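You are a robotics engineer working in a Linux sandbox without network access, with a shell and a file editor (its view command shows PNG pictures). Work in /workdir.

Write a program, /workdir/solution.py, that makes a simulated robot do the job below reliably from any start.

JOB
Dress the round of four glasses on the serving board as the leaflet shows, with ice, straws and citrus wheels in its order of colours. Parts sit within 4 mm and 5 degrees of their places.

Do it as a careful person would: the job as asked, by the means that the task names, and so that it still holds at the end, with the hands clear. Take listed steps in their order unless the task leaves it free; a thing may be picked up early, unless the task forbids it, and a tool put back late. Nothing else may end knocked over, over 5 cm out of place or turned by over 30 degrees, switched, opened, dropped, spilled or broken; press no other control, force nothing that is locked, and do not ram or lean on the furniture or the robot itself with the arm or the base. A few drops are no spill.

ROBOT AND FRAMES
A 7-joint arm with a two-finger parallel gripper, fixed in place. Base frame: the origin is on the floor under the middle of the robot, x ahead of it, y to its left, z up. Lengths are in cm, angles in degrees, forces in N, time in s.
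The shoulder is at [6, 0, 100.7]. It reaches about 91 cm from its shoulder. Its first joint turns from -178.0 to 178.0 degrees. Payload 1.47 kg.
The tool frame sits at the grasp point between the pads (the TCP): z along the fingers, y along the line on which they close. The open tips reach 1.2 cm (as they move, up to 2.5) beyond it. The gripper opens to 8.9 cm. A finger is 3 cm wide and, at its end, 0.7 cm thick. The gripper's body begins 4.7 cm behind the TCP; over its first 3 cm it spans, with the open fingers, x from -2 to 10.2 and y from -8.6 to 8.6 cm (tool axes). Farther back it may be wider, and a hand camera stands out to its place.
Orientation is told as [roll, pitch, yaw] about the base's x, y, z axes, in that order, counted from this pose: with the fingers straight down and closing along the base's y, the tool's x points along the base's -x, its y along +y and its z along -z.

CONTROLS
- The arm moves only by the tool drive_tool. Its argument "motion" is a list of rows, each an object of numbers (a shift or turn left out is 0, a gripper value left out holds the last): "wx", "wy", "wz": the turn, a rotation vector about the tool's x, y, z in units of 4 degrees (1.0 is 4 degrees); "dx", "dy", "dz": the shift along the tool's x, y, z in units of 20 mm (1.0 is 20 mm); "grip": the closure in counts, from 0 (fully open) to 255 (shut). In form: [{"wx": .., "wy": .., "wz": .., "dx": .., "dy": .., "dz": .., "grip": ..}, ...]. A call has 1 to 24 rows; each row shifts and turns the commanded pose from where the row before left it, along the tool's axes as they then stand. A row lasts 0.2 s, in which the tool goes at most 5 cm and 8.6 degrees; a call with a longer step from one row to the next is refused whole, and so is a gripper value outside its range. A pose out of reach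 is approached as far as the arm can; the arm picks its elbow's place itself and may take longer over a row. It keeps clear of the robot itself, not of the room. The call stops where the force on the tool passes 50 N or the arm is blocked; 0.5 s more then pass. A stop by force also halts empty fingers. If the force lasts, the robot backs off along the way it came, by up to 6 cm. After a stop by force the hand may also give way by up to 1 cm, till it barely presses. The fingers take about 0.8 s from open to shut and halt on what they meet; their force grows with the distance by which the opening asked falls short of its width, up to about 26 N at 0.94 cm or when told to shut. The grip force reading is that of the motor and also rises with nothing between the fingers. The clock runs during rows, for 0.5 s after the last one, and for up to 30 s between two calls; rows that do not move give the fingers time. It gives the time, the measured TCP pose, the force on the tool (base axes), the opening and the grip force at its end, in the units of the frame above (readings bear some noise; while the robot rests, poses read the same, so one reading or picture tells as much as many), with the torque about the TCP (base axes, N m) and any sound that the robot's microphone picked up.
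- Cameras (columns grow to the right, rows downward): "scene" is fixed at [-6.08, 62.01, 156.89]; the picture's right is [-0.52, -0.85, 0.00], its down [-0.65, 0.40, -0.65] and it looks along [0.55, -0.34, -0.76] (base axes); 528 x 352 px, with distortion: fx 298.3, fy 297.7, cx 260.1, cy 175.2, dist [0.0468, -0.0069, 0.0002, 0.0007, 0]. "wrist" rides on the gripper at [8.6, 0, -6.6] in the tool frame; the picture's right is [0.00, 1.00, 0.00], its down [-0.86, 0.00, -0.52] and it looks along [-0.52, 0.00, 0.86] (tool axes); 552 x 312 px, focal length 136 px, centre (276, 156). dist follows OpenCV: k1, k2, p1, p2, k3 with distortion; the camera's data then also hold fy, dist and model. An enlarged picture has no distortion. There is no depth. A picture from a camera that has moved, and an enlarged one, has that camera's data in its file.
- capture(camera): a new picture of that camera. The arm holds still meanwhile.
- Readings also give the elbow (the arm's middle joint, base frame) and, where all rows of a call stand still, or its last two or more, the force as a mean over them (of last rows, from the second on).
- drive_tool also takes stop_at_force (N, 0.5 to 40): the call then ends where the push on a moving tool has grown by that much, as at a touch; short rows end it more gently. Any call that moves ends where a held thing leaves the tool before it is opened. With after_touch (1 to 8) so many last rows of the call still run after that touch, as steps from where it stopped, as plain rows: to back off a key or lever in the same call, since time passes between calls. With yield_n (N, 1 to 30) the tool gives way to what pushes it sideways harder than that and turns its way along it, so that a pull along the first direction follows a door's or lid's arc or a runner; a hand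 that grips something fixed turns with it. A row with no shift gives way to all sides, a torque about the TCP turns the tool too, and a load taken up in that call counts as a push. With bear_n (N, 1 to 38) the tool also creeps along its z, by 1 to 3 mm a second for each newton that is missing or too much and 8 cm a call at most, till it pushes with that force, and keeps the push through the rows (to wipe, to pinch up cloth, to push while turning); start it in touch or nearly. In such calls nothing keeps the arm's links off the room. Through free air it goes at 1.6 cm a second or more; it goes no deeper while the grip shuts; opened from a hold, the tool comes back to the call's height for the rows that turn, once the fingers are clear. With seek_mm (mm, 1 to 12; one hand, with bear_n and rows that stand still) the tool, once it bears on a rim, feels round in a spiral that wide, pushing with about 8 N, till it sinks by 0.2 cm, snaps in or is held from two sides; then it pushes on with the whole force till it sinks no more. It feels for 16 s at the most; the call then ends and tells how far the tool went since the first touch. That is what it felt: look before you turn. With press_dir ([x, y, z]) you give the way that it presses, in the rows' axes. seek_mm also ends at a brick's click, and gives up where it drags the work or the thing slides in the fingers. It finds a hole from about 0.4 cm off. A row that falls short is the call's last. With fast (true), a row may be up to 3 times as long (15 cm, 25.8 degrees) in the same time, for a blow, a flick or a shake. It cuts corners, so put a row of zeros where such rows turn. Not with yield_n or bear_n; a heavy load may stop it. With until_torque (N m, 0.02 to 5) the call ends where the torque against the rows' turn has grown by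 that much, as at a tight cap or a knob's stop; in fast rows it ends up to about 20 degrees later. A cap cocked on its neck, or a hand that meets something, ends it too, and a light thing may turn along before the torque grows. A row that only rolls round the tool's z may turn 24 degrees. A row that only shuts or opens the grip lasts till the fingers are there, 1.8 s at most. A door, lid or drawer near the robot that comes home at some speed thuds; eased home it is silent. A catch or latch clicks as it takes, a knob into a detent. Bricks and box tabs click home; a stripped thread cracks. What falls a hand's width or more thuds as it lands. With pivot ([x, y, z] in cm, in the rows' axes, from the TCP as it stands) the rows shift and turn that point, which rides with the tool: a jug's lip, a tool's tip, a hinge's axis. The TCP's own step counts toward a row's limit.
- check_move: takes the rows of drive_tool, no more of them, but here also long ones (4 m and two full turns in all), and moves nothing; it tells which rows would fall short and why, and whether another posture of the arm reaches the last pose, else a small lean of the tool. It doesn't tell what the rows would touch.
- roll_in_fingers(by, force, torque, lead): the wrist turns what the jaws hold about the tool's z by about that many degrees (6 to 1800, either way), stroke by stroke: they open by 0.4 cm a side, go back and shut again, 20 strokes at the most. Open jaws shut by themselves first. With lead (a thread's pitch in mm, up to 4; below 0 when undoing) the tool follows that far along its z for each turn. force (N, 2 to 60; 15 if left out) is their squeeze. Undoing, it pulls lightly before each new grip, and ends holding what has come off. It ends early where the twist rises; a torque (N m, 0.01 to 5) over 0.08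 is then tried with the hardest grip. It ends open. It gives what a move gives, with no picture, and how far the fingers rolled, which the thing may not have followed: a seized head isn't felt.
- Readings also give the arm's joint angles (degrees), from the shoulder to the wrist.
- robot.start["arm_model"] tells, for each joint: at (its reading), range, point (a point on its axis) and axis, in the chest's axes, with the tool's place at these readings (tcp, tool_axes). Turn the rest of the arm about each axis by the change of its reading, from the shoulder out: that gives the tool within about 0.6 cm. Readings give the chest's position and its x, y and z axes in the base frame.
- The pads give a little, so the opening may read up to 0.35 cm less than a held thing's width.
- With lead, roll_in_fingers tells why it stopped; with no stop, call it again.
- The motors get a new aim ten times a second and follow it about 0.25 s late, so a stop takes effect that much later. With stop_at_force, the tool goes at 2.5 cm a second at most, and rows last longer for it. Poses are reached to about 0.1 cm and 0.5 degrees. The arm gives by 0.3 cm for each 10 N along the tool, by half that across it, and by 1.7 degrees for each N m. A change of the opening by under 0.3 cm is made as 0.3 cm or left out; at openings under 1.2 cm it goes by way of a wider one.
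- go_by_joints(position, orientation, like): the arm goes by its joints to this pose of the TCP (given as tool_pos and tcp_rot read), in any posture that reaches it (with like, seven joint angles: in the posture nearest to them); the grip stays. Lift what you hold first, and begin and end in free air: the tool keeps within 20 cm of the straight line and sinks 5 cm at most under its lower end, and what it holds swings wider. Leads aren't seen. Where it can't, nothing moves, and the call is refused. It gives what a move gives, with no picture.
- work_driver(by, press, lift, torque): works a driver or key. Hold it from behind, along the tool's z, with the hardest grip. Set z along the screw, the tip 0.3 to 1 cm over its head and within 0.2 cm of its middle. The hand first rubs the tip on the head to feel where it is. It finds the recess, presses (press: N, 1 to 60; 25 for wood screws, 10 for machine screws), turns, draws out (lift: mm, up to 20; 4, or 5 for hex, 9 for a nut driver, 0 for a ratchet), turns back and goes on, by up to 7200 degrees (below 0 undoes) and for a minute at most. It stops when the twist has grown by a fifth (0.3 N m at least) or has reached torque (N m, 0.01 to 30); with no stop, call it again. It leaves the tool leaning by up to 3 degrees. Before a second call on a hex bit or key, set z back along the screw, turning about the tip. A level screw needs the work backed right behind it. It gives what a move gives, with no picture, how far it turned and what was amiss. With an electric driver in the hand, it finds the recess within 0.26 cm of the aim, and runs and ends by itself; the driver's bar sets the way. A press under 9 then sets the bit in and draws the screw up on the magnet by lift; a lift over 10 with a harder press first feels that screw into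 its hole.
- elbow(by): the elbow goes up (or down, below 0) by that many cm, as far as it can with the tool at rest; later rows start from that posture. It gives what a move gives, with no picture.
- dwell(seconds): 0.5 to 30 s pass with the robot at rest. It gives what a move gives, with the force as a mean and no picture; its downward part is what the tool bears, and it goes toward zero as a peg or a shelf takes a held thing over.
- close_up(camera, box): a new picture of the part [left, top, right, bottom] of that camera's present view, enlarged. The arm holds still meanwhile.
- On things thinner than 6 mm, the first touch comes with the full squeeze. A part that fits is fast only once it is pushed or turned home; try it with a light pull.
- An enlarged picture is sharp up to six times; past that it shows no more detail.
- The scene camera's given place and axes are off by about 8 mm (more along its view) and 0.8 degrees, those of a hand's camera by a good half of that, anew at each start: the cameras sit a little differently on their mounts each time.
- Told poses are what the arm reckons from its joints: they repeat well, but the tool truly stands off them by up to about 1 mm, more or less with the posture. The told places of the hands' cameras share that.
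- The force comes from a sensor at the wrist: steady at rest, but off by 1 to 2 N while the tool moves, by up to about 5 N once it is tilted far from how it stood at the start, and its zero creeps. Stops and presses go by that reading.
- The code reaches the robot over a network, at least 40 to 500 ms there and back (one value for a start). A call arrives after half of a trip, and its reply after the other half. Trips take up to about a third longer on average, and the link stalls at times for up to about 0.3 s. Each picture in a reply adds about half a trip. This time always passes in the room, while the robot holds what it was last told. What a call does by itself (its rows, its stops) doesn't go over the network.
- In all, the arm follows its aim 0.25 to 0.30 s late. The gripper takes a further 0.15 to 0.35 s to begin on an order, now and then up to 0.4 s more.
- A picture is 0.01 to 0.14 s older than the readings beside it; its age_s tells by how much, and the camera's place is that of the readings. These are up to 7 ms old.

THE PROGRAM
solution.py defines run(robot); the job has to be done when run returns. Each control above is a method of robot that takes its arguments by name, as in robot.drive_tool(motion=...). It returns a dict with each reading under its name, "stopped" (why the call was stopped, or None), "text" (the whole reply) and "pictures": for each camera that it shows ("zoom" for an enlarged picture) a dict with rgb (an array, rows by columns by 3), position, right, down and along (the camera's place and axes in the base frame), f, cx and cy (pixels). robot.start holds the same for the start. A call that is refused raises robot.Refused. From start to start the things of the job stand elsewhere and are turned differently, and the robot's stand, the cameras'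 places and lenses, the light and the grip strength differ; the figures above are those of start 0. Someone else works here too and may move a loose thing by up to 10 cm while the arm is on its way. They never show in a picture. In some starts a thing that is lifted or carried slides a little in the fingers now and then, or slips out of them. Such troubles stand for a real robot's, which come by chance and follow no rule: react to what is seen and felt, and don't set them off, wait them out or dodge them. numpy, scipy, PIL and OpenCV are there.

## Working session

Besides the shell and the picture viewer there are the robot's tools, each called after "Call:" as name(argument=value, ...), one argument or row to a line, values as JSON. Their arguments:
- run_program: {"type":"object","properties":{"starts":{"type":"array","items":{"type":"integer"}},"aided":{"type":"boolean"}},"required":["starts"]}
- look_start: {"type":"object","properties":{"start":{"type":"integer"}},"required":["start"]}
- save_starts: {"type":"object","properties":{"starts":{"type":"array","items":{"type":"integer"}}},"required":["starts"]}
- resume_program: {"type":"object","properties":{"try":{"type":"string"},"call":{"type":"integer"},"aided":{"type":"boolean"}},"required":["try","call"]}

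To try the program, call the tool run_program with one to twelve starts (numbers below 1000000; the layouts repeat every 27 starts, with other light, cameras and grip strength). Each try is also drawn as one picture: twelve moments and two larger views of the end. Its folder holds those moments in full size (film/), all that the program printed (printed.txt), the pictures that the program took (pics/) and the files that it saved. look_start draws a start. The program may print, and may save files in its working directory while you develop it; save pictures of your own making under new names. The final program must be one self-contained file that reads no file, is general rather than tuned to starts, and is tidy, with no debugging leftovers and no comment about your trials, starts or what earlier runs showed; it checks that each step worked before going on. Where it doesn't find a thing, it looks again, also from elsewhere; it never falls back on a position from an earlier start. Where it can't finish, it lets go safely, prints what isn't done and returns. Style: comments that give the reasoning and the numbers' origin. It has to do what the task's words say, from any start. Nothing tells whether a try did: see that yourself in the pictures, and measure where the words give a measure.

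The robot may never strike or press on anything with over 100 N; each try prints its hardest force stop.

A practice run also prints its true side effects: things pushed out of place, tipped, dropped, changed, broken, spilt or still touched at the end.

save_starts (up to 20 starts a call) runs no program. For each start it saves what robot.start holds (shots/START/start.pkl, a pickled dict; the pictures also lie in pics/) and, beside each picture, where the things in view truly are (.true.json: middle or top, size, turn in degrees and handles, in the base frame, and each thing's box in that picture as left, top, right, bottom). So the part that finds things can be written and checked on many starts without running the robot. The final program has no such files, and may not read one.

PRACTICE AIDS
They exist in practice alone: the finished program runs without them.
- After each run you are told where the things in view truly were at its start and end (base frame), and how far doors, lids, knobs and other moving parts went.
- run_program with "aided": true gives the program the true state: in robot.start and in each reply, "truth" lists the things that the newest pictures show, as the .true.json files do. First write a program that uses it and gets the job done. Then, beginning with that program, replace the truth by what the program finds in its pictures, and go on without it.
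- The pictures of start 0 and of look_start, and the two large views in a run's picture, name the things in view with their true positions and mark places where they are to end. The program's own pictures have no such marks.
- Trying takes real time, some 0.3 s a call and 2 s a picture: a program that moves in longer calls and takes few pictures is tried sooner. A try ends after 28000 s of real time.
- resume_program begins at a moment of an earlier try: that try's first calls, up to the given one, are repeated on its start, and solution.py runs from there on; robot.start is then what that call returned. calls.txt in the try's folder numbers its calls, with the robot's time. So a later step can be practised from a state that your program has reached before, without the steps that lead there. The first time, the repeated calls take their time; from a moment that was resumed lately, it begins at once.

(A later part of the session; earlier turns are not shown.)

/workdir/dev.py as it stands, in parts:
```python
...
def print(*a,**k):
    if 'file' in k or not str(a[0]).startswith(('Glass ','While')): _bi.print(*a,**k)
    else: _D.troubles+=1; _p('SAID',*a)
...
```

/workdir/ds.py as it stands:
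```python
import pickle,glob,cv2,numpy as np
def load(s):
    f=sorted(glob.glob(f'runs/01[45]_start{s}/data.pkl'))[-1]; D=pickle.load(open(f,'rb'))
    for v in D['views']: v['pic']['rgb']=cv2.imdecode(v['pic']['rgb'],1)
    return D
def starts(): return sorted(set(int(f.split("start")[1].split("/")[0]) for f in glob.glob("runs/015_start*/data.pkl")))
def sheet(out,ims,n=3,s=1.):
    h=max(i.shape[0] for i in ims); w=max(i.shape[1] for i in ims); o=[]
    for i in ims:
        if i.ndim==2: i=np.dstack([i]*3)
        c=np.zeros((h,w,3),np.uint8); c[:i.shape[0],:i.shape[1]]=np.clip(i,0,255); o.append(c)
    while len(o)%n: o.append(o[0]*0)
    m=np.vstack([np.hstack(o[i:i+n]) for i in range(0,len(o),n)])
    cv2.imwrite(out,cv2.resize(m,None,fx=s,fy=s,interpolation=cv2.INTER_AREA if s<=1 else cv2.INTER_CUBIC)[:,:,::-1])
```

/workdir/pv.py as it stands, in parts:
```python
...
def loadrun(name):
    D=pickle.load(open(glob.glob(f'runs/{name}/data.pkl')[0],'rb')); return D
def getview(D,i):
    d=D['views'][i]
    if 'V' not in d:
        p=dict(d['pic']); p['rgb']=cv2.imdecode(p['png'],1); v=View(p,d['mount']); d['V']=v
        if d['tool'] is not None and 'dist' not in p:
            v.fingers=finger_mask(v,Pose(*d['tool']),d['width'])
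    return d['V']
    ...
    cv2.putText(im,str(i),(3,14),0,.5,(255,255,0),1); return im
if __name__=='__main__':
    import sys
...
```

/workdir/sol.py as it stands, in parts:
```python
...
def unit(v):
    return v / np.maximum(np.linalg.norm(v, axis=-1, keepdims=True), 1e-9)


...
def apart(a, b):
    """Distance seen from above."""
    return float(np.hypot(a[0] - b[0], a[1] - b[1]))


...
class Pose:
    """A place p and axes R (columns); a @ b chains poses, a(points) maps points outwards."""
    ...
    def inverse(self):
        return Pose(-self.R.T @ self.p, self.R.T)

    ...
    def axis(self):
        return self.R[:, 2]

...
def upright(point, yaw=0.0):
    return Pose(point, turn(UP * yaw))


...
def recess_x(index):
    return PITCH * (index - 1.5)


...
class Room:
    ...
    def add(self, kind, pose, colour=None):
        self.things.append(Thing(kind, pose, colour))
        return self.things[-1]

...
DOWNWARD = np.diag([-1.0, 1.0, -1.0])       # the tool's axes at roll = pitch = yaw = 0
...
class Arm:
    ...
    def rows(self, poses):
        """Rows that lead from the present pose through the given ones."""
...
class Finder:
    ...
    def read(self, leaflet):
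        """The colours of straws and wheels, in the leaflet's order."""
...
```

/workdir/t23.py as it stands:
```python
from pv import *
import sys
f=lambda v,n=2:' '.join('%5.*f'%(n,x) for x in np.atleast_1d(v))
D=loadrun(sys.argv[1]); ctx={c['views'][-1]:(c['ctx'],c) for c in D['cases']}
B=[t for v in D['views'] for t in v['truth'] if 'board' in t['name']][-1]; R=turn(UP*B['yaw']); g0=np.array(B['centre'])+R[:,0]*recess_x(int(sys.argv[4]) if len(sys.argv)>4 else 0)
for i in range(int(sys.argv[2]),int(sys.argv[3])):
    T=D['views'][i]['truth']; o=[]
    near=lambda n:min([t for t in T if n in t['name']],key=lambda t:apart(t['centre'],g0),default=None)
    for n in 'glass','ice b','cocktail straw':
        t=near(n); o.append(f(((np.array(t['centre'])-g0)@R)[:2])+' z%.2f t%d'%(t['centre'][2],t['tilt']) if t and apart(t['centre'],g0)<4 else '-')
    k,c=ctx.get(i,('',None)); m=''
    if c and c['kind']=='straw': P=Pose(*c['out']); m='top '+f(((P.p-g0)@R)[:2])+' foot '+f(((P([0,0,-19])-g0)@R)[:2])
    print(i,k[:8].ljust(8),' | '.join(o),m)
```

```bash
cd /workdir && python ev2.py 035_start17 035_start19 035_start0 035_start2 035_start3; grep -h "TROUBLE\|STOP\|SAID" runs/035_*/log.txt | cut -c1-150; for r in runs/035_*; do echo $r glass $(grep -c "WRONG glass" $r/log.txt) ice $(grep -c "WRONG ice" $r/log.txt) straw $(grep -c "WRONG straw" $r/log.txt) wheel $(grep -c "WRONG wheel" $r/log.txt); done; grep -v "LIKE\|meets False\|find_rim" runs/035_start1/log.txt | sed -n '/== straw 0/,/== straw 1/p' | cut -c1-170 | head -60
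```

```text
035_start0 board err [0.13 0.11] glass (0.02 0.01) (0.01 0.05) (-0.08 0.02) (0.12 -0.01) max 0.21
035_start17 board err [0.08 0.11] glass (0.02 0.09) (0.08 -0.04) (0.06 0.04) (0.05 0.12) max 0.23
035_start19 board err [0.15 0.06] glass (-0.03 0.14) (0.00 0.14) (-0.05 0.08) (-0.02 0.08) max 0.28
035_start2 board err [-0.04 -0.  ] glass (-0.05 -0.00) (-0.05 -0.10) (-0.05 0.00) (-0.05 -0.10) max 0.29
035_start3 board err [-0.07 -0.03] glass (0.02 0.07) (-0.07 0.09) (-0.07 -0.10) (-0.02 -0.07) max 0.21
glass                20 mean [-0.01  0.03] sd [0.05 0.08] top [0.12 0.13 0.14 0.14]
glass rel            20 mean [0. 0.] sd [0. 0.] top [0. 0. 0. 0.]
ice b                20 mean [0.04 0.02] sd [0.09 0.09] top [0.17 0.17 0.21 0.23]
ice b rel            20 mean [ 0.05 -0.01] sd [0.07 0.06] top [0.14 0.15 0.17 0.17]
cocktail straw       20 mean [-0.02 -0.05] sd [0.08 0.1 ] top [0.18 0.21 0.22 0.29]
cocktail straw rel   20 mean [-0.01 -0.07] sd [0.07 0.08] top [0.17 0.18 0.18 0.26]
wheel                15 mean [-0.06  0.08] sd [0.06 0.09] top [0.18 0.18 0.19 0.28]
wheel rel            15 mean [-0.06  0.05] sd [0.06 0.06] top [0.14 0.14 0.15 0.2 ]
[887 p203 1299s] TROUBLE in serve the straw met the rim or the ice
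[887 p203 1299s] SAID Glass 3: the straw met the rim or the ice.
[322 p92 562s] TROUBLE in ice_is_right the glass has shifted in its recess
[322 p92 562s] SAID Glass 4: the glass has shifted in its recess.
runs/035_start0 glass 8 ice 4 straw 4 wheel 0
runs/035_start1 glass 4 ice 6 straw 14 wheel 0
runs/035_start17 glass 3 ice 5 straw 3 wheel 0
runs/035_start19 glass 6 ice 4 straw 3 wheel 0
runs/035_start2 glass 4 ice 3 straw 0 wheel 0
runs/035_start3 glass 6 ice 5 straw 5 wheel 0
[382 p102 559s] == straw 0
[386 p104 564s]    fit straw measure [104, 105] sup 0.94 0.90 mv 0.06 0.00 -0.02 rot 0.5 -0.1 0.0 err 0.09 -0.10 -0.27 tilt 0.1/0
[386 p104 564s]  choose green straw polar -35 63 94 1 15 cost 0.00
[389 p105 568s]    fit straw pick [106] sup 1.00 mv -0.16 0.02 0.00 rot 0.0 -0.0 -0.0 err -0.07 -0.08 -0.27 tilt 0.1/0
[393 p105 576s]  picked w 0.67 F 1.9
[396 p105 580s]  carried polar -16 63 112 20 15
[397 p106 580s]    fit straw regard [107] sup 1.00 mv -0.00 0.00 -0.00 rot 0.1 0.6 0.0 err -0.10 -0.05 -0.86 tilt 0.8/0
[403 p107 590s]  lower rest -0.86 F 0.2 0.1 -0.1 T -0.02 0.05 0.00
[404 p108 590s]    fit straw regard [109] sup 1.00 mv -0.18 -0.05 -0.01 rot -0.1 -1.2 -0.0 err 0.08 -0.06 -0.18 tilt 0.5/1
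[415 p110 607s]    fit straw straw_is_right [110, 111] sup 0.98 0.96 mv 0.02 -0.72 -0.16 rot 0.0 -0.1 -94.6 err 0.07 -0.07 -0.23 tilt 0.1/0
[415 p110 607s]  WRONG straw 0 0.02 -0.72 -0.16 yaw -4.6 tilt 0.1
[415 p110 607s]  choose green straw polar -15 63 95 -2 10 cost 0.00
[418 p111 611s]    fit straw pick [112] sup 0.98 mv -0.09 0.02 -0.00 rot -0.1 -0.0 -0.0 err -0.02 -0.06 -0.23 tilt 0.0/0
[426 p111 626s]  picked w 0.67 F 1.7
[426 p111 626s] == straw 0
[428 p111 628s]  carried polar -15 63 111 20 9
[429 p112 628s]    fit straw regard [113] sup 1.00 mv -0.18 -0.01 -0.01 rot 0.3 -0.3 0.0 err -0.18 -0.08 -0.84 tilt 0.4/1
[435 p113 638s]  lower rest -0.75 F 0.3 0.3 0.3 T -0.04 0.07 -0.02
[436 p114 638s]    fit straw regard [115] sup 1.00 mv -0.18 -0.02 -0.01 rot -0.1 -0.7 -0.0 err 0.19 -0.04 -0.08 tilt 1.3/0
[447 p116 655s]    fit straw straw_is_right [116, 117] sup 0.88 0.96 mv 0.17 -0.69 -0.15 rot 0.0 0.1 -94.6 err 0.13 -0.11 -0.22 tilt 0.1/0
[447 p116 655s]  WRONG straw 0 0.17 -0.69 -0.15 yaw -4.6 tilt 0.1
[447 p116 655s]  choose green straw polar -15 63 95 -2 10 cost 0.00
[450 p117 658s]    fit straw pick [118] sup 0.98 mv -0.08 0.03 0.00 rot 0.0 -0.0 -0.0 err 0.06 -0.08 -0.22 tilt 0.1/0
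[458 p117 672s]  picked w 0.67 F 3.1
[458 p117 672s] == straw 0
[460 p117 675s]  carried polar -15 63 111 20 10
[461 p118 675s]    fit straw regard [119] sup 1.00 mv -0.18 0.01 -0.01 rot -0.1 -0.9 -0.0 err -0.05 -0.08 -0.23 tilt 0.6/0
[467 p119 684s]  lower rest -0.19 F -0.1 -0.3 -0.2 T 0.03 -0.01 0.01
[468 p120 684s]    fit straw regard [121] sup 0.95 mv -0.18 -0.01 -0.01 rot 0.1 -0.4 0.0 err 0.21 -0.09 -0.08 tilt 1.5/0
[479 p122 702s]    fit straw straw_is_right [122, 123] sup 0.96 1.00 mv -0.16 -0.55 -0.17 rot 0.0 0.1 -94.6 err 0.07 -0.06 -0.24 tilt 0.1/0
[479 p122 702s]  WRONG straw 0 -0.16 -0.55 -0.17 yaw -4.6 tilt 0.1
[479 p122 702s]  choose green straw polar -15 63 95 -3 20 cost 0.00
[482 p123 705s]    fit straw pick [124] sup 1.00 mv -0.01 -0.00 -0.00 rot 0.1 -0.0 -0.0 err 0.06 -0.05 -0.24 tilt 0.0/0
[488 p123 717s]  picked w 0.67 F 2.1
[488 p123 717s] == straw 0
[490 p123 720s]  carried polar -15 63 112 20 20
[491 p124 720s]    fit straw regard [125] sup 1.00 mv -0.00 -0.05 -0.00 rot -0.0 -0.1 0.0 err 0.10 -0.09 -0.23 tilt 0.1/1
[497 p125 729s]  lower rest -0.20 F -0.1 0.1 0.3 T -0.02 0.00 0.00
[498 p126 729s]    fit straw regard [127] sup 1.00 mv -0.00 -0.05 -0.00 rot 0.1 0.2 0.0 err 0.31 -0.12 -0.07 tilt 1.4/0
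[509 p128 746s]    fit straw straw_is_right [128, 129] sup 0.88 0.94 mv -0.03 -0.75 -0.12 rot -0.0 -0.3 -0.0 err 0.09 -0.06 -0.19 tilt 0.3/0
[509 p128 746s]  WRONG straw 0 -0.03 -0.76 -0.14 yaw -4.7 tilt 0.3
[509 p128 746s]  choose green straw polar -15 63 95 -4 10 cost 0.00
[512 p129 750s]    fit straw pick [130] sup 1.00 mv -0.08 0.03 -0.00 rot 0.1 0.0 -0.0 err 0.00 -0.01 -0.22 tilt 0.4/0
[516 p129 759s]  picked w 0.67 F 3.4
[516 p129 759s] == straw 0
[518 p129 762s]  carried polar -15 63 111 20 10
[519 p130 762s]    fit straw regard [131] sup 0.98 mv -0.00 -0.03 -0.00 rot 0.0 0.4 -0.0 err -0.12 -0.11 -0.23 tilt 0.6/0
[525 p131 771s]  lower rest -0.15 F 0.2 0.3 0.4 T -0.04 0.05 -0.01
[526 p132 771s]    fit straw regard [133] sup 0.93 mv -0.00 -0.02 -0.00 rot -0.1 -0.3 0.0 err 0.32 -0.13 -0.07 tilt 1.6/0
[537 p134 788s]    fit straw straw_is_right [134, 135] sup 0.94 0.94 mv -0.04 -0.67 -0.12 rot 0.0 0.1 -94.6 err 0.03 -0.16 -0.19 tilt 0.1/0
[537 p134 788s]  WRONG straw 0 -0.04 -0.67 -0.12 yaw -4.6 tilt 0.1
[537 p134 788s]  choose green straw polar -15 63 95 -3 10 cost 0.00
[540 p135 791s]    fit straw pick [136] sup 1.00 mv -0.07 0.03 -0.00 rot 0.1 0.0 -0.0 err -0.03 -0.12 -0.19 tilt 0.0/0
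[546 p135 803s]  picked w 0.67 F 1.9
[546 p135 803s] == straw 0
[548 p135 806s]  carried polar -15 63 111 20 10
[549 p136 806s]    fit straw regard [137] sup 1.00 mv -0.00 -0.02 -0.00 rot 0.1 0.1 0.0 err 0.07 -0.08 -0.16 tilt 0.1/1
[555 p137 815s]  lower rest -0.15 F 0.3 0.1 0.3 T -0.02 0.08 0.00
[556 p138 815s]    fit straw regard [139] sup 0.95 mv -0.18 -0.03 -0.01 rot 0.1 -0.6 0.0 err 0.20 -0.11 -0.08 tilt 0.8/1
[567 p140 831s]    fit straw straw_is_right [140, 141] sup 0.96 0.92 mv -0.17 -0.68 -0.15 rot -0.1 -0.3 -94.6 err 0.06 -0.04 -0.22 tilt 0.3/0
```

```bash
cd /workdir && grep -v "LIKE\|meets False" runs/035_start1/log.txt | sed -n '/== ice 0/,/== ice 1/p' | cut -c1-170; python t23.py 035_start1 66 80 0; python t23.py 035_start1 106 124 0; grep -v "LIKE\|find_rim" runs/035_start1/log.txt | sed -n '/^\[7[2-9][0-9] /,/== straw 1/p' | cut -c1-150 | tail -22
```

```text
[212 p62 310s] == ice 0
[216 p64 313s]    fit ice measure [64, 65] sup 0.88 0.89 mv -0.09 -0.05 -0.10 rot 0.0 -0.0 -0.3 err 0.09 -0.05 0.04 tilt 0.0/0 yaw 0.3
[216 p64 313s]  choose ice polar -7 37 84 23 -10 cost 0.00
[220 p65 317s]    fit ice pick [66] sup 0.67 mv -0.07 -0.01 0.00 rot -0.0 -0.0 -0.6 err -0.04 -0.11 0.01 tilt 0.0/0 yaw -0.3
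[224 p65 324s]  picked w 2.8 F 27.8
[226 p65 328s]  carried polar -15 65 102 109 -10
[227 p66 328s]    fit ice regard [67] sup 0.79 mv -0.01 -0.01 -0.08 rot -0.0 -0.9 -0.0 err -0.03 -0.01 -0.02 tilt 0.9/0 yaw -0.6
[228 p67 328s]    fit glass find_rim [68] sup 0.76 mv -0.02 -0.05 -0.00 rot 0.0 -0.0 0.0 err -0.17 -0.01 -0.05 tilt 0.0/0
[232 p67 337s]  lower rest -0.03 F 0.4 -0.1 -0.1 T 0.02 0.08 -0.01
[238 p69 345s]    fit glass find_rim [69, 70] sup 1.00 1.00 mv -0.00 0.01 0.03 rot 0.0 -0.0 0.0 err 0.04 -0.05 -0.02 tilt 0.0/0
[238 p69 345s]    fit ice ice_is_right [69, 70] sup 0.64 0.67 mv 0.02 -0.02 0.07 rot 0.0 0.0 -0.8 err 0.06 -0.07 -0.00 tilt 0.0/0 yaw 0.2
[238 p69 345s]  WRONG ice 0 -0.33 -0.17 0.07 yaw 24.6 tilt 0.0
[245 p69 361s] == ice 0
[249 p71 364s]    fit glass find_rim [71, 72] sup 1.00 1.00 mv -0.00 -0.01 -0.01 rot -0.0 -0.0 0.0 err 0.04 -0.06 -0.03 tilt 0.0/0
[249 p71 364s]    fit ice ice_is_right [71, 72] sup 0.83 0.61 mv 0.01 -0.02 0.00 rot 0.0 0.0 -0.0 err 0.06 -0.05 -0.07 tilt 0.0/0 yaw -0.0
[249 p71 364s]  WRONG ice 0 -0.01 -0.11 0.00 yaw 5.3 tilt 0.0
[256 p71 377s] == ice 0
[260 p73 380s]    fit glass find_rim [73, 74] sup 1.00 1.00 mv -0.00 -0.01 0.02 rot 0.0 -0.0 0.0 err 0.04 -0.07 -0.01 tilt 0.0/0
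[260 p73 380s]    fit ice ice_is_right [73, 74] sup 0.64 0.83 mv 0.02 -0.00 0.07 rot 0.0 0.0 -0.1 err 0.12 -0.10 -0.01 tilt 0.0/0 yaw -0.1
[260 p73 380s]  RIGHT ice 0 -0.05 0.05 0.07 yaw 0.2 tilt 0.0
[260 p73 380s] == ice 1
66 pick      0.00  0.01 z81.90 t0 | - | - 
67 regard    0.00  0.01 z81.90 t0 | -0.01 -0.09 z96.50 t0 | - 
68 find_rim  0.00  0.01 z81.90 t0 | -0.01 -0.09 z96.50 t0 | - 
69          -0.10  0.02 z81.90 t0 | -0.41 -0.15 z80.80 t0 | - 
70 ice_is_r -0.10  0.02 z81.90 t0 | -0.41 -0.15 z80.80 t0 | - 
71          -0.10  0.02 z81.90 t0 | -0.11 -0.08 z80.80 t0 | - 
72 ice_is_r -0.10  0.02 z81.90 t0 | -0.11 -0.08 z80.80 t0 | - 
73          -0.10  0.02 z81.90 t0 | -0.09  0.12 z80.80 t0 | - 
74 ice_is_r -0.10  0.02 z81.90 t0 | -0.09  0.12 z80.80 t0 | - 
75          -0.10  0.02 z81.90 t0 | -0.09  0.12 z80.80 t0 | - 
76 measure  -0.10  0.02 z81.90 t0 | -0.09  0.12 z80.80 t0 | - 
77 pick     -0.10  0.02 z81.90 t0 | -0.09  0.12 z80.80 t0 | - 
78 regard   -0.10  0.02 z81.90 t0 | -0.09  0.12 z80.80 t0 | - 
79 find_rim -0.10  0.02 z81.90 t0 | -0.09  0.12 z80.80 t0 | - 
106 pick     -0.10  0.02 z81.90 t0 | -0.09  0.12 z80.80 t0 | - top -18.60 12.51 foot -18.62 12.47
107 regard   -0.10  0.02 z81.90 t0 | -0.09  0.12 z80.80 t0 | -0.12  2.03 z101.90 t0 top -0.25  1.66 foot -0.01  3.56
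108 find_rim -0.10  0.02 z81.90 t0 | -0.09  0.12 z80.80 t0 | -0.12  2.03 z102.00 t0 
109 regard   -0.10  0.02 z81.90 t0 | -0.09  0.12 z80.80 t0 | -0.80 -0.02 z94.80 t1 top -0.86 -0.71 foot -0.80  1.32
110          -0.10  0.02 z81.90 t0 | -0.14 -0.48 z80.80 t0 | -0.09  1.22 z85.90 t0 
111 straw_is -0.10  0.02 z81.90 t0 | -0.14 -0.48 z80.80 t0 | -0.09  1.22 z85.90 t0 top -1.82  3.56 foot  0.38 -1.11
112 pick     -0.10  0.02 z81.90 t0 | -0.14 -0.48 z80.80 t0 | -0.09  1.22 z85.90 t0 top -0.14  1.27 foot -0.14  1.26
113 regard   -0.10  0.02 z81.90 t0 | -0.14 -0.48 z80.80 t0 | -0.03  1.92 z101.90 t1 top -0.18  1.59 foot  0.06  3.53
114 find_rim -0.10  0.02 z81.90 t0 | -0.14 -0.48 z80.80 t0 | -0.14  1.83 z101.90 t0 
115 regard   -0.10  0.02 z81.90 t0 | -0.14 -0.48 z80.80 t0 | -0.89  0.19 z94.70 t0 top -0.92 -0.77 foot -0.88  1.52
116          -0.10  0.02 z81.90 t0 | -0.14 -0.48 z80.80 t0 |  0.12  1.31 z85.90 t0 
117 straw_is -0.10  0.02 z81.90 t0 | -0.14 -0.48 z80.80 t0 |  0.12  1.31 z85.90 t0 top -3.90 -3.57 foot  2.99  4.86
118 pick     -0.10  0.02 z81.90 t0 | -0.14 -0.48 z80.80 t0 |  0.12  1.31 z85.90 t0 top  0.03  1.27 foot  0.02  1.29
119 regard   -0.10  0.02 z81.90 t0 | -0.14 -0.48 z80.80 t0 | -0.13  1.93 z101.90 t0 top -0.23  1.55 foot -0.11  3.37
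120 find_rim -0.10  0.02 z81.90 t0 | -0.14 -0.48 z80.80 t0 | -0.13  1.93 z102.00 t0 
121 regard   -0.10  0.02 z81.90 t0 | -0.14 -0.48 z80.80 t0 | -0.79  0.18 z94.70 t0 top -0.89 -0.81 foot -0.80  1.57
122          -0.10  0.02 z81.90 t0 | -0.04 -0.49 z80.80 t0 | -0.27  1.44 z85.90 t0 
123 straw_is -0.10  0.02 z81.90 t0 | -0.04 -0.49 z80.80 t0 | -0.27  1.44 z85.90 t0 top -6.03  8.20 foot  2.99 -3.97
[770 p180 1130s]   meets False -0.1 -0.2 -0.5 sq 2.8
[771 p180 1134s]   meets False 0.0 -0.1 -0.3 sq 3.0
[778 p182 1142s]    fit straw straw_is_right [182, 183] sup 0.83 0.98 mv 0.04 0.61 -0.12 rot -4.0 0.3 -0.0 err 0.07 -0.05 -0.17 tilt 4.1/4
[778 p182 1142s]  WRONG straw 0 0.04 0.61 -0.14 yaw -4.7 tilt 4.1
[778 p182 1142s]  choose green straw polar -16 62 95 1 19 cost 0.00
[781 p183 1146s]    fit straw pick [184] sup 1.00 mv -0.01 -0.01 0.00 rot -0.0 -0.0 0.0 err 0.07 -0.06 -0.19 tilt 4.1/4
[789 p183 1160s]  picked w 0.64 F 2.9
[789 p183 1160s] == straw 0
[791 p183 1162s]  carried polar -15 63 111 20 15
[792 p184 1162s]    fit straw regard [185] sup 1.00 mv -0.00 -0.04 -0.00 rot -0.1 -0.2 -0.0 err 0.02 -0.11 -0.18 tilt 0.1/0
[795 p185 1168s]   meets False 0.4 0.0 -0.6 sq 2.9
[798 p185 1172s]  lower rest -0.16 F 0.4 -0.1 -0.2 T 0.03 0.10 0.01
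[799 p186 1172s]    fit straw regard [187] sup 1.00 mv -0.36 -0.01 -0.05 rot 0.1 -1.2 0.0 err 0.10 -0.08 -0.12 tilt 0.2/0
[801 p186 1175s]   meets False 0.3 -0.1 -0.2 sq 3.0
[802 p186 1177s]   meets False 0.3 0.0 -0.3 sq 2.4
[803 p186 1181s]   meets False 0.1 -0.3 -0.3 sq 2.6
[810 p188 1190s]    fit straw straw_is_right [188, 189] sup 0.86 0.86 mv 0.05 0.60 -0.20 rot -4.2 0.1 -0.0 err 0.12 0.00 -0.25 tilt 4.2/4
[810 p188 1190s]  WRONG straw 0 0.05 0.60 -0.22 yaw -4.7 tilt 4.3
[810 p188 1190s]  choose green straw polar -16 62 95 4 19 cost 0.00
[813 p189 1194s]    fit straw pick [190] sup 1.00 mv -0.07 0.02 0.00 rot -0.3 -0.0 0.0 err 0.05 -0.03 -0.28 tilt 4.2/4
[819 p189 1206s]  picked w 0.67 F 2.6
[819 p189 1206s] == straw 1
```

```bash
cd /workdir && cat > t30.py <<'E'
from pv import *
import sys,re
D=loadrun(sys.argv[1]); log=open(f'runs/{sys.argv[1]}/log.txt').read()
m=re.search(r'\] board (\S+) (\S+) (\S+) (\S+)',log); B=upright([float(m[i]) for i in (1,2,3)],float(m[4]))@Pose([recess_x(int(sys.argv[4])),0,0])
for l in D['log']:
    if int(sys.argv[2])<=l['n']<=int(sys.argv[3]):
        P=B.inverse()@Pose(l['tool_pos'],Rotation.from_euler('xyz',l['tcp_rot'],degrees=True).as_matrix()@DOWNWARD)
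        print(l['n'],l['name'][:6],len(l['args'].get('motion',[])),'%.1f'%l['clock'],P.p.round(2),'z',np.degrees(np.arcsin(P.axis[:2])).round(1),'F',(np.array(l['contact_force'])@B.R).round(1),'T',(np.array(l['ft_torque'])@B.R).round(2),l['grip_width'],l['grasp_force'],(l['stopped'] or '')[:20])
E
python t30.py 035_start1 396 412 0; python pv.py 035_start1 107 109 110 111 115 127
```

```text
396 drive_ 1 579.7 [-0.19  2.26 35.37] z [  0.3 -14.9] F [-0.  -0.4  0.2] T [0.09 0.   0.  ] 0.67 1.7 Traceback (most recent call last):
  File "/workdir/t30.py", line 7, in <module>
    P=B.inverse()@Pose(l['tool_pos'],Rotation.from_euler('xyz',l['tcp_rot'],degrees=True).as_matrix()@DOWNWARD)
                       ~^^^^^^^^^^^^
KeyError: 'tool_pos'
```

View /workdir/v/a.png

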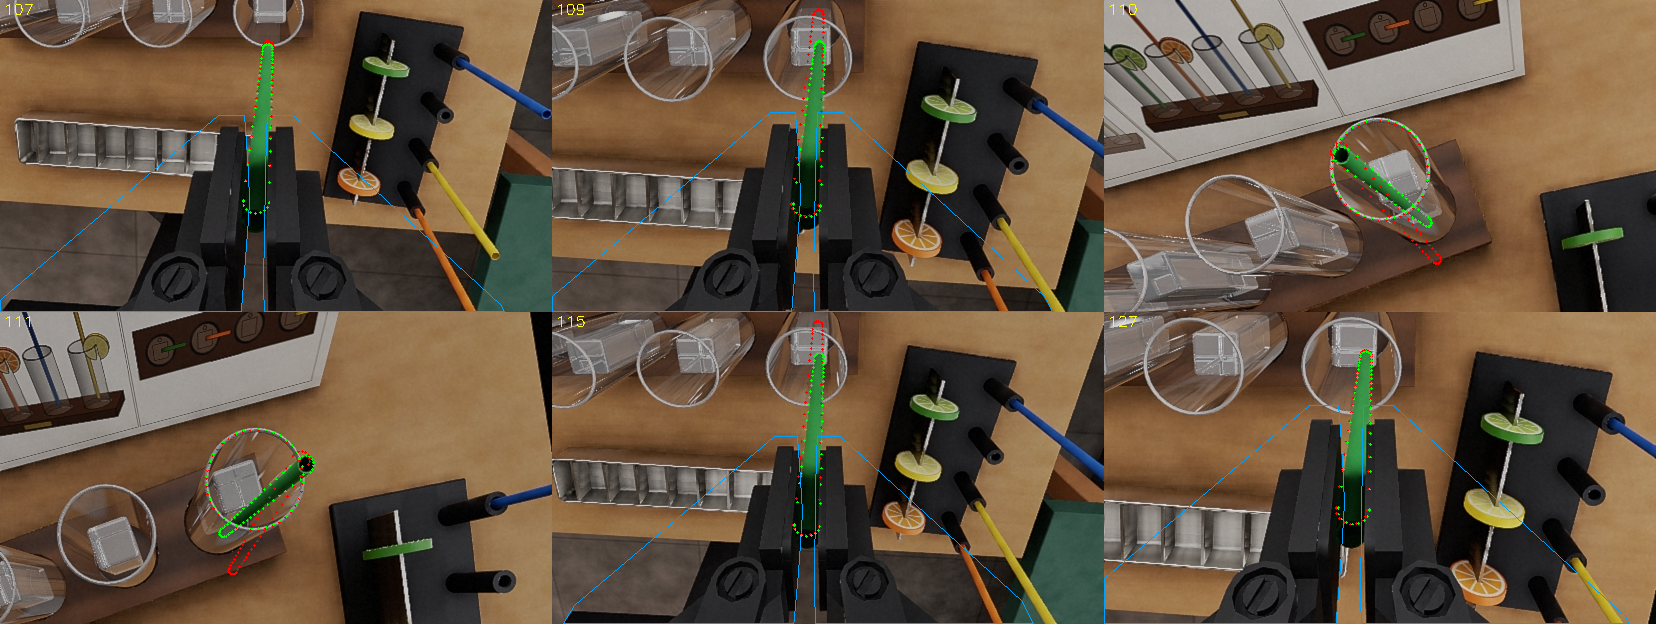

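```bash
cd /workdir && sed -i "s/if int(sys.argv\[2\])<=l\['n'\]<=int(sys.argv\[3\]):/if int(sys.argv[2])<=l['n']<=int(sys.argv[3]) and 'tool_pos' in l:/" t30.py && python t30.py 035_start1 399 412 0;  python t30.py 035_start1 497 505 0; python - <<'E'
from pv import *
import re
D=loadrun('035_start1'); log=open('runs/035_start1/log.txt').read()
m=re.search(r'\] board (\S+) (\S+) (\S+) (\S+)',log); B=upright([float(m[i]) for i in (1,2,3)],float(m[4]))@Pose([recess_x(0),0,0]); seen=set()
print(log[log.index('] board'):][:100])
for c in D['cases']:
    v=c['views'][-1]
    if c['kind']=='straw' and c['ctx']=='regard' and v not in seen and v<140:
        seen.add(v); P=B.inverse()@Pose(*c['out']); t=min([t for t in D['views'][v]['truth'] if 'straw' in t['name']],key=lambda t:apart(t['centre'],B.p))
        print(v,'top',P.p.round(2),'mid',P([0,0,-9.5]).round(2),'foot',P([0,0,-19]).round(2),'true mid',B.inverse()(t['centre']).round(2),t['tilt'])
    if c['ctx']=='find_rim' and 105<v<140: print(v,'   rim',B.inverse()(c['out'][0]).round(2))
E
```

```text
399 drive_ 1 580.9 [-0.72  0.5  36.02] z [  0.1 -15.5] F [-0.  -0.4  0.2] T [ 0.08  0.   -0.01] 0.67 1.7 
400 drive_ 15 584.5 [-0.86  0.38 30.05] z [  0.1 -15.5] F [-0.  -0.5  0.1] T [ 0.09 -0.01  0.01] 0.67 1.6 
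401 drive_ 1 585.3 [-0.77  0.42 30.16] z [ -0.3 -15.8] F [-0.1 -0.4  0. ] T [ 0.07 -0.03  0.01] 0.67 1.7 
402 drive_ 3 586.5 [-0.84  0.5  29.47] z [  0.1 -15.5] F [ 0.1 -0.2 -0.4] T [ 0.03  0.02 -0.01] 0.67 2.0 
403 drive_ 15 590.1 [-0.77  0.42 28.09] z [  0.1 -15.5] F [ 0.1 -0.2 -0.1] T [0.05 0.02 0.  ] 0.67 2.5 
405 drive_ 1 591.2 [-0.76  0.42 29.07] z [  0.1 -15.5] F [-0.1 -0.3 -0.5] T [ 0.05 -0.01 -0.01] 0.67 1.6 
406 drive_ 7 593.2 [-0.12  2.74 29.01] z [ -0.3 -16.4] F [-0.  -0.5 -0.2] T [ 0.09 -0.01  0.  ] 0.67 1.8 
407 drive_ 5 594.8 [-0.05  2.72 27.1 ] z [ -0.1 -16.8] F [-0.1 -0.2 -0.3] T [ 0.05 -0.01  0.  ] 0.67 1.9 
408 drive_ 19 599.2 [ 0.04  2.75 19.95] z [  0.4 -16.6] F [ 0.2 -0.7  0.1] T [ 0.08  0.03 -0.01] 0.67 2.3 
409 drive_ 3 600.5 [-0.15  2.76 19.41] z [  0.4 -16.6] F [-0.2 -0.4 -0.1] T [ 0.07 -0.03  0.01] 0.67 1.4 
410 drive_ 1 601.7 [-0.09  2.82 19.43] z [  0.  -16.5] F [-0.1 -0.1 -0.6] T [ 0.01 -0.02  0.  ] 1.36 0.0 
411 drive_ 6 603.5 [-0.09  2.81 24.49] z [  0.  -16.5] F [-0.3 -0.5 -0.5] T [ 0.07 -0.05  0.01] 1.36 0.1 
412 go_by_ 0 605.0 [-2.01 12.47 25.72] z [ -8.  -23.5] F [-0.2 -0.3 -0.1] T [ 0.04 -0.02  0.  ] 1.36 0.1 
497 drive_ 15 729.4 [-0.76  0.39 28.06] z [  0.2 -19.8] F [0.1 0.1 0.3] T [0.   0.02 0.  ] 0.67 1.6 stopped in row 11: t
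499 drive_ 1 730.4 [-0.76  0.4  29.05] z [  0.1 -19.8] F [ 0.2 -0.4 -0.4] T [ 0.07  0.02 -0.01] 0.67 2.4 
500 drive_ 6 732.2 [ 0.06  2.57 29.07] z [  0.1 -21.1] F [ 0.1 -0.3 -0.6] T [0.04 0.02 0.  ] 0.67 2.0 
501 drive_ 6 734.0 [-0.04  2.57 27.12] z [  0.1 -21.1] F [-0.3 -0.3 -0.1] T [ 0.06 -0.04  0.02] 0.67 1.9 
502 drive_ 19 738.5 [-0.09  2.63 19.75] z [ -0.1 -21.1] F [ 0.  -0.9 -0.3] T [ 0.08  0.01 -0.01] 0.67 2.1 
503 drive_ 3 739.7 [ 0.03  2.55 19.27] z [ -0.1 -21.1] F [-0.  -0.2 -0.4] T [0.04 0.02 0.01] 0.67 2.9 
504 drive_ 1 740.9 [-1.000e-02  2.650e+00  1.928e+01] z [ -0.1 -21.1] F [ 0.1 -0.5 -0.4] T [ 0.06  0.03 -0.01] 1.36 0.1 
505 drive_ 6 742.7 [-1.000e-02  2.580e+00  2.447e+01] z [ -0.1 -21.1] F [-0.  -0.2 -0.4] T [ 0.03  0.02 -0.01] 1.36 0.2 
] board 67.54 -3.66 76.13 94.6386330430618 mount 0.61 -0.13 -0.15 0.26 0.01 0.32
[46 p20 52s] REFUSE
107 top [-0.18  1.97 34.41] mid [-0.13  2.08 24.91] foot [-0.07  2.19 15.41] true mid [-0.07  1.98 25.77] 0
108    rim [-0.1  -0.02 12.5 ]
109 top [-0.82 -0.41 28.  ] mid [-0.8  -0.23 18.5 ] foot [-0.79 -0.06  9.  ] true mid [-0.74 -0.07 18.67] 1
111    rim [-0.15 -0.09 12.5 ]
113 top [-0.13  1.91 34.45] mid [-0.06  1.98 24.95] foot [1.000e-02 2.050e+00 1.545e+01] true mid [2.000e-02 1.880e+00 2.577e+01] 1
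114    rim [-0.08 -0.02 12.49]
115 top [-0.85 -0.46 27.99] mid [-0.87 -0.14 18.5 ] foot [-0.89  0.18  9.01] true mid [-0.82  0.14 18.57] 0
117    rim [-0.15 -0.1  12.52]
119 top [-0.17  1.86 35.05] mid [-0.16  1.86 25.55] foot [-0.16  1.87 16.05] true mid [-0.08  1.88 25.77] 0
120    rim [-0.09 -0.05 12.51]
121 top [-0.82 -0.5  28.  ] mid [-0.81 -0.16 18.5 ] foot [-0.81  0.18  9.01] true mid [-0.72  0.13 18.57] 0
123    rim [-0.13 -0.06 12.48]
125 top [-0.16  1.9  35.14] mid [-0.17  1.88 25.64] foot [-0.17  1.86 16.14] true mid [-0.07  1.98 25.87] 1
126    rim [-0.11 -0.06 12.48]
127 top [-0.85 -0.31 28.  ] mid [-0.83 -0.08 18.5 ] foot [-0.81  0.14  9.  ] true mid [-0.72  0.23 18.57] 0
129    rim [-0.14 -0.08 12.5 ]
131 top [-0.2   1.91 35.14] mid [-0.19  2.   25.64] foot [-0.18  2.09 16.14] true mid [-0.08  1.88 25.87] 0
132    rim [-0.11 -0.02 12.5 ]
133 top [-0.82 -0.46 28.  ] mid [-0.86 -0.19 18.5 ] foot [-0.9   0.08  9.  ] true mid [-0.72  0.13 18.57] 0
135    rim [-0.15 -0.08 12.52]
137 top [-0.13  1.91 35.11] mid [-0.15  1.91 25.61] foot [-0.16  1.91 16.11] true mid [-0.07  1.98 25.77] 1
138    rim [-0.09 -0.03 12.51]
139 top [-0.82 -0.28 28.  ] mid [-0.83 -0.05 18.5 ] foot [-0.84  0.18  9.  ] true mid [-0.72  0.23 18.57] 1
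```

```bash
cd /workdir && cat > m6.py <<'E'
# collect gauged straw regards: view, pose before, truth
from pv import *
import re,os
def collect():
    out=[]
    for r in sorted(glob.glob('runs/029*/data.pkl')+glob.glob('runs/03*/data.pkl')):
        D=pickle.load(open(r,'rb')); log=open(r.replace('data.pkl','log.txt')).read(); seen=set(); prev=None
        gauge={int(a) for a in re.findall(r'\[(\d+) p\d+ \d+s\]  lower rest',log)}
        for k,c in enumerate(D['cases']):
            v=c['views'][-1]; d=D['views'][v]
            if c['kind']=='straw' and c['ctx']=='regard' and v not in seen:
                seen.add(v); T=Pose(*d['tool']); P=Pose(*c['out'])
                t=min([t for t in d['truth'] if 'straw' in t['name']],key=lambda t:apart(t['centre'],P.p),default=None)
                if d['n']-1 in gauge and prev is not None and t is not None:
                    rims=[c2 for c2 in D['cases'][:k] if c2['ctx']=='find_rim' and len(c2['views'])==1][-1]; tr=min([t for t in D['views'][rims['views'][0]]['truth'] if 'glass' in t['name']],key=lambda t:apart(t['centre'],rims['out'][0]))
                    nxt=re.search(r'\[(\d+) p\d+ \d+s\]  (RIGHT|WRONG) straw \d ([^\n]*)',log[log.index('[%d p'%(d['n']-1)):])
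                    out.append(dict(run=r.split('/')[1],v=v,view={k:x for k,x in d.items() if k!='V'},before=prev[0],view0={k:x for k,x in prev[1].items() if k!='V'},start=c['pose'],out=c['out'],colour=c['a'][0],true=t,rimerr=rims['out'][0]-tr['centre'],result=nxt and (nxt[2],nxt[3])))
                prev=((T.inverse()@P).p,(T.inverse()@P).R),d
    pickle.dump(out,open('v/gauged.pkl','wb'))
def load(): return pickle.load(open('v/gauged.pkl','rb'))
def view(c,key='view'): return getview({'views':[dict(c[key])]},0)
if __name__=='__main__': collect()
E
python m6.py; cat > t31.py <<'E'
from m6 import *
C=load(); rows=[]
for c in C:
    T=Pose(*c['view']['tool']); x=unit(T.R[:,0]*[1,1,0]); A=T@Pose(*c['before']); Bp=Pose(*c['out']); foot=Bp([0,0,-19])
    true=2*(np.array(c['true']['centre'])+c['rimerr']*[1,1,0])-foot
    rows.append([(A.p-true)@x,(Bp.p-true)@x,(Bp.p-A.p)@x,c['result'] and c['result'][0]=='RIGHT' or 0]); c['row']=rows[-1]
R=np.array(rows,float); print(len(R),'A',R[:,0].mean().round(2),R[:,0].std().round(2),'B',R[:,1].mean().round(2),R[:,1].std().round(2),'upd',R[:,2].mean().round(2),R[:,2].std().round(2))
for lo,hi in (-9,-.3),(-.3,-.15),(-.15,0),(0,.15),(.15,.3),(.3,.45),(.45,9):
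    m=(R[:,2]>=lo)&(R[:,2]<hi); print('update',lo,hi,m.sum(),'A %.2f B %.2f right %.2f'%(R[m,0].mean(),R[m,1].mean(),R[m,3].mean()))
import collections
G=collections.defaultdict(list)
for c in C: G[c['run']].append(c['row']); G[c['colour']].append(c['row'])
for k,v in sorted(G.items()): v=np.array(v,float); print(k.ljust(12),len(v),'A %.2f±%.2f B %.2f±%.2f upd %.2f±%.2f right %.2f'%(v[:,0].mean(),v[:,0].std(),v[:,1].mean(),v[:,1].std(),v[:,2].mean(),v[:,2].std(),v[:,3].mean()))
E
python t31.py 2>&1 | grep -v Warn
```

```text
223 A -0.07 0.21 B -0.06 0.28 upd 0.01 0.3
update -9 -0.3 14 A 0.35 B -0.39 right 0.71
update -0.3 -0.15 19 A 0.03 B -0.16 right 0.74
update -0.15 0 76 A -0.06 B -0.12 right 0.80
update 0 0.15 79 A -0.15 B -0.09 right 0.72
update 0.15 0.3 14 A -0.24 B -0.03 right 0.93
update 0.3 0.45 3 A -0.10 B 0.29 right 0.33
update 0.45 9 18 A -0.03 B 0.59 right 0.22
030_start10  16 A -0.03±0.26 B -0.13±0.13 upd -0.09±0.29 right 0.75
030_start4   16 A -0.19±0.18 B -0.08±0.38 upd 0.11±0.32 right 0.81
030_start5   16 A 0.03±0.32 B -0.07±0.13 upd -0.10±0.31 right 0.75
030_start7   16 A 0.03±0.26 B -0.22±0.52 upd -0.25±0.61 right 0.62
030_start8   16 A 0.05±0.29 B -0.00±0.21 upd -0.05±0.22 right 0.81
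030_start9   16 A -0.02±0.13 B 0.09±0.28 upd 0.11±0.28 right 0.81
031_start14  1 A 0.01±0.00 B 0.01±0.00 upd 0.00±0.00 right 1.00
032_start0   1 A -0.26±0.00 B -0.26±0.00 upd 0.00±0.00 right 1.00
032_start15  3 A -0.14±0.09 B -0.13±0.08 upd 0.01±0.02 right 0.33
032_start17  1 A -0.18±0.00 B -0.07±0.00 upd 0.12±0.00 right 1.00
032_start19  5 A -0.11±0.08 B -0.23±0.09 upd -0.12±0.09 right 0.00
032_start2   3 A -0.25±0.09 B -0.16±0.01 upd 0.09±0.08 right 0.67
033_start10  5 A -0.14±0.11 B -0.22±0.09 upd -0.08±0.11 right 0.80
033_start11  4 A -0.04±0.15 B -0.07±0.09 upd -0.03±0.13 right 1.00
033_start13  4 A -0.02±0.14 B -0.04±0.11 upd -0.03±0.08 right 1.00
033_start14  7 A -0.15±0.08 B -0.12±0.10 upd 0.03±0.07 right 0.71
033_start7   4 A -0.09±0.15 B -0.10±0.10 upd -0.01±0.09 right 1.00
033_start8   5 A -0.04±0.15 B -0.14±0.14 upd -0.10±0.07 right 0.80
034_start12  6 A -0.09±0.07 B -0.09±0.05 upd 0.01±0.09 right 1.00
034_start15  5 A -0.13±0.15 B -0.13±0.04 upd 0.00±0.15 right 0.80
034_start16  4 A -0.13±0.15 B -0.13±0.20 upd -0.01±0.06 right 1.00
034_start17  9 A -0.23±0.17 B -0.22±0.11 upd 0.00±0.17 right 0.56
034_start18  6 A 0.02±0.13 B 0.07±0.14 upd 0.05±0.10 right 0.67
034_start19  6 A -0.25±0.12 B -0.24±0.09 upd 0.01±0.09 right 0.67
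035_start0   7 A -0.06±0.21 B -0.15±0.12 upd -0.08±0.20 right 0.71
035_start1   18 A 0.00±0.11 B 0.41±0.28 upd 0.41±0.27 right 0.22
035_start17  6 A -0.10±0.11 B -0.18±0.09 upd -0.08±0.07 right 0.83
035_start19  6 A -0.21±0.13 B -0.21±0.05 upd 0.00±0.09 right 0.83
035_start2   4 A -0.06±0.12 B -0.03±0.11 upd 0.03±0.06 right 1.00
035_start3   7 A -0.05±0.07 B -0.07±0.07 upd -0.01±0.09 right 0.86
blue         72 A -0.07±0.22 B -0.01±0.23 upd 0.06±0.20 right 0.69
green        52 A -0.12±0.13 B 0.04±0.33 upd 0.16±0.25 right 0.48
orange       73 A -0.02±0.26 B -0.16±0.30 upd -0.14±0.38 right 0.86
yellow       26 A -0.09±0.13 B -0.12±0.11 upd -0.03±0.09 right 0.85
```

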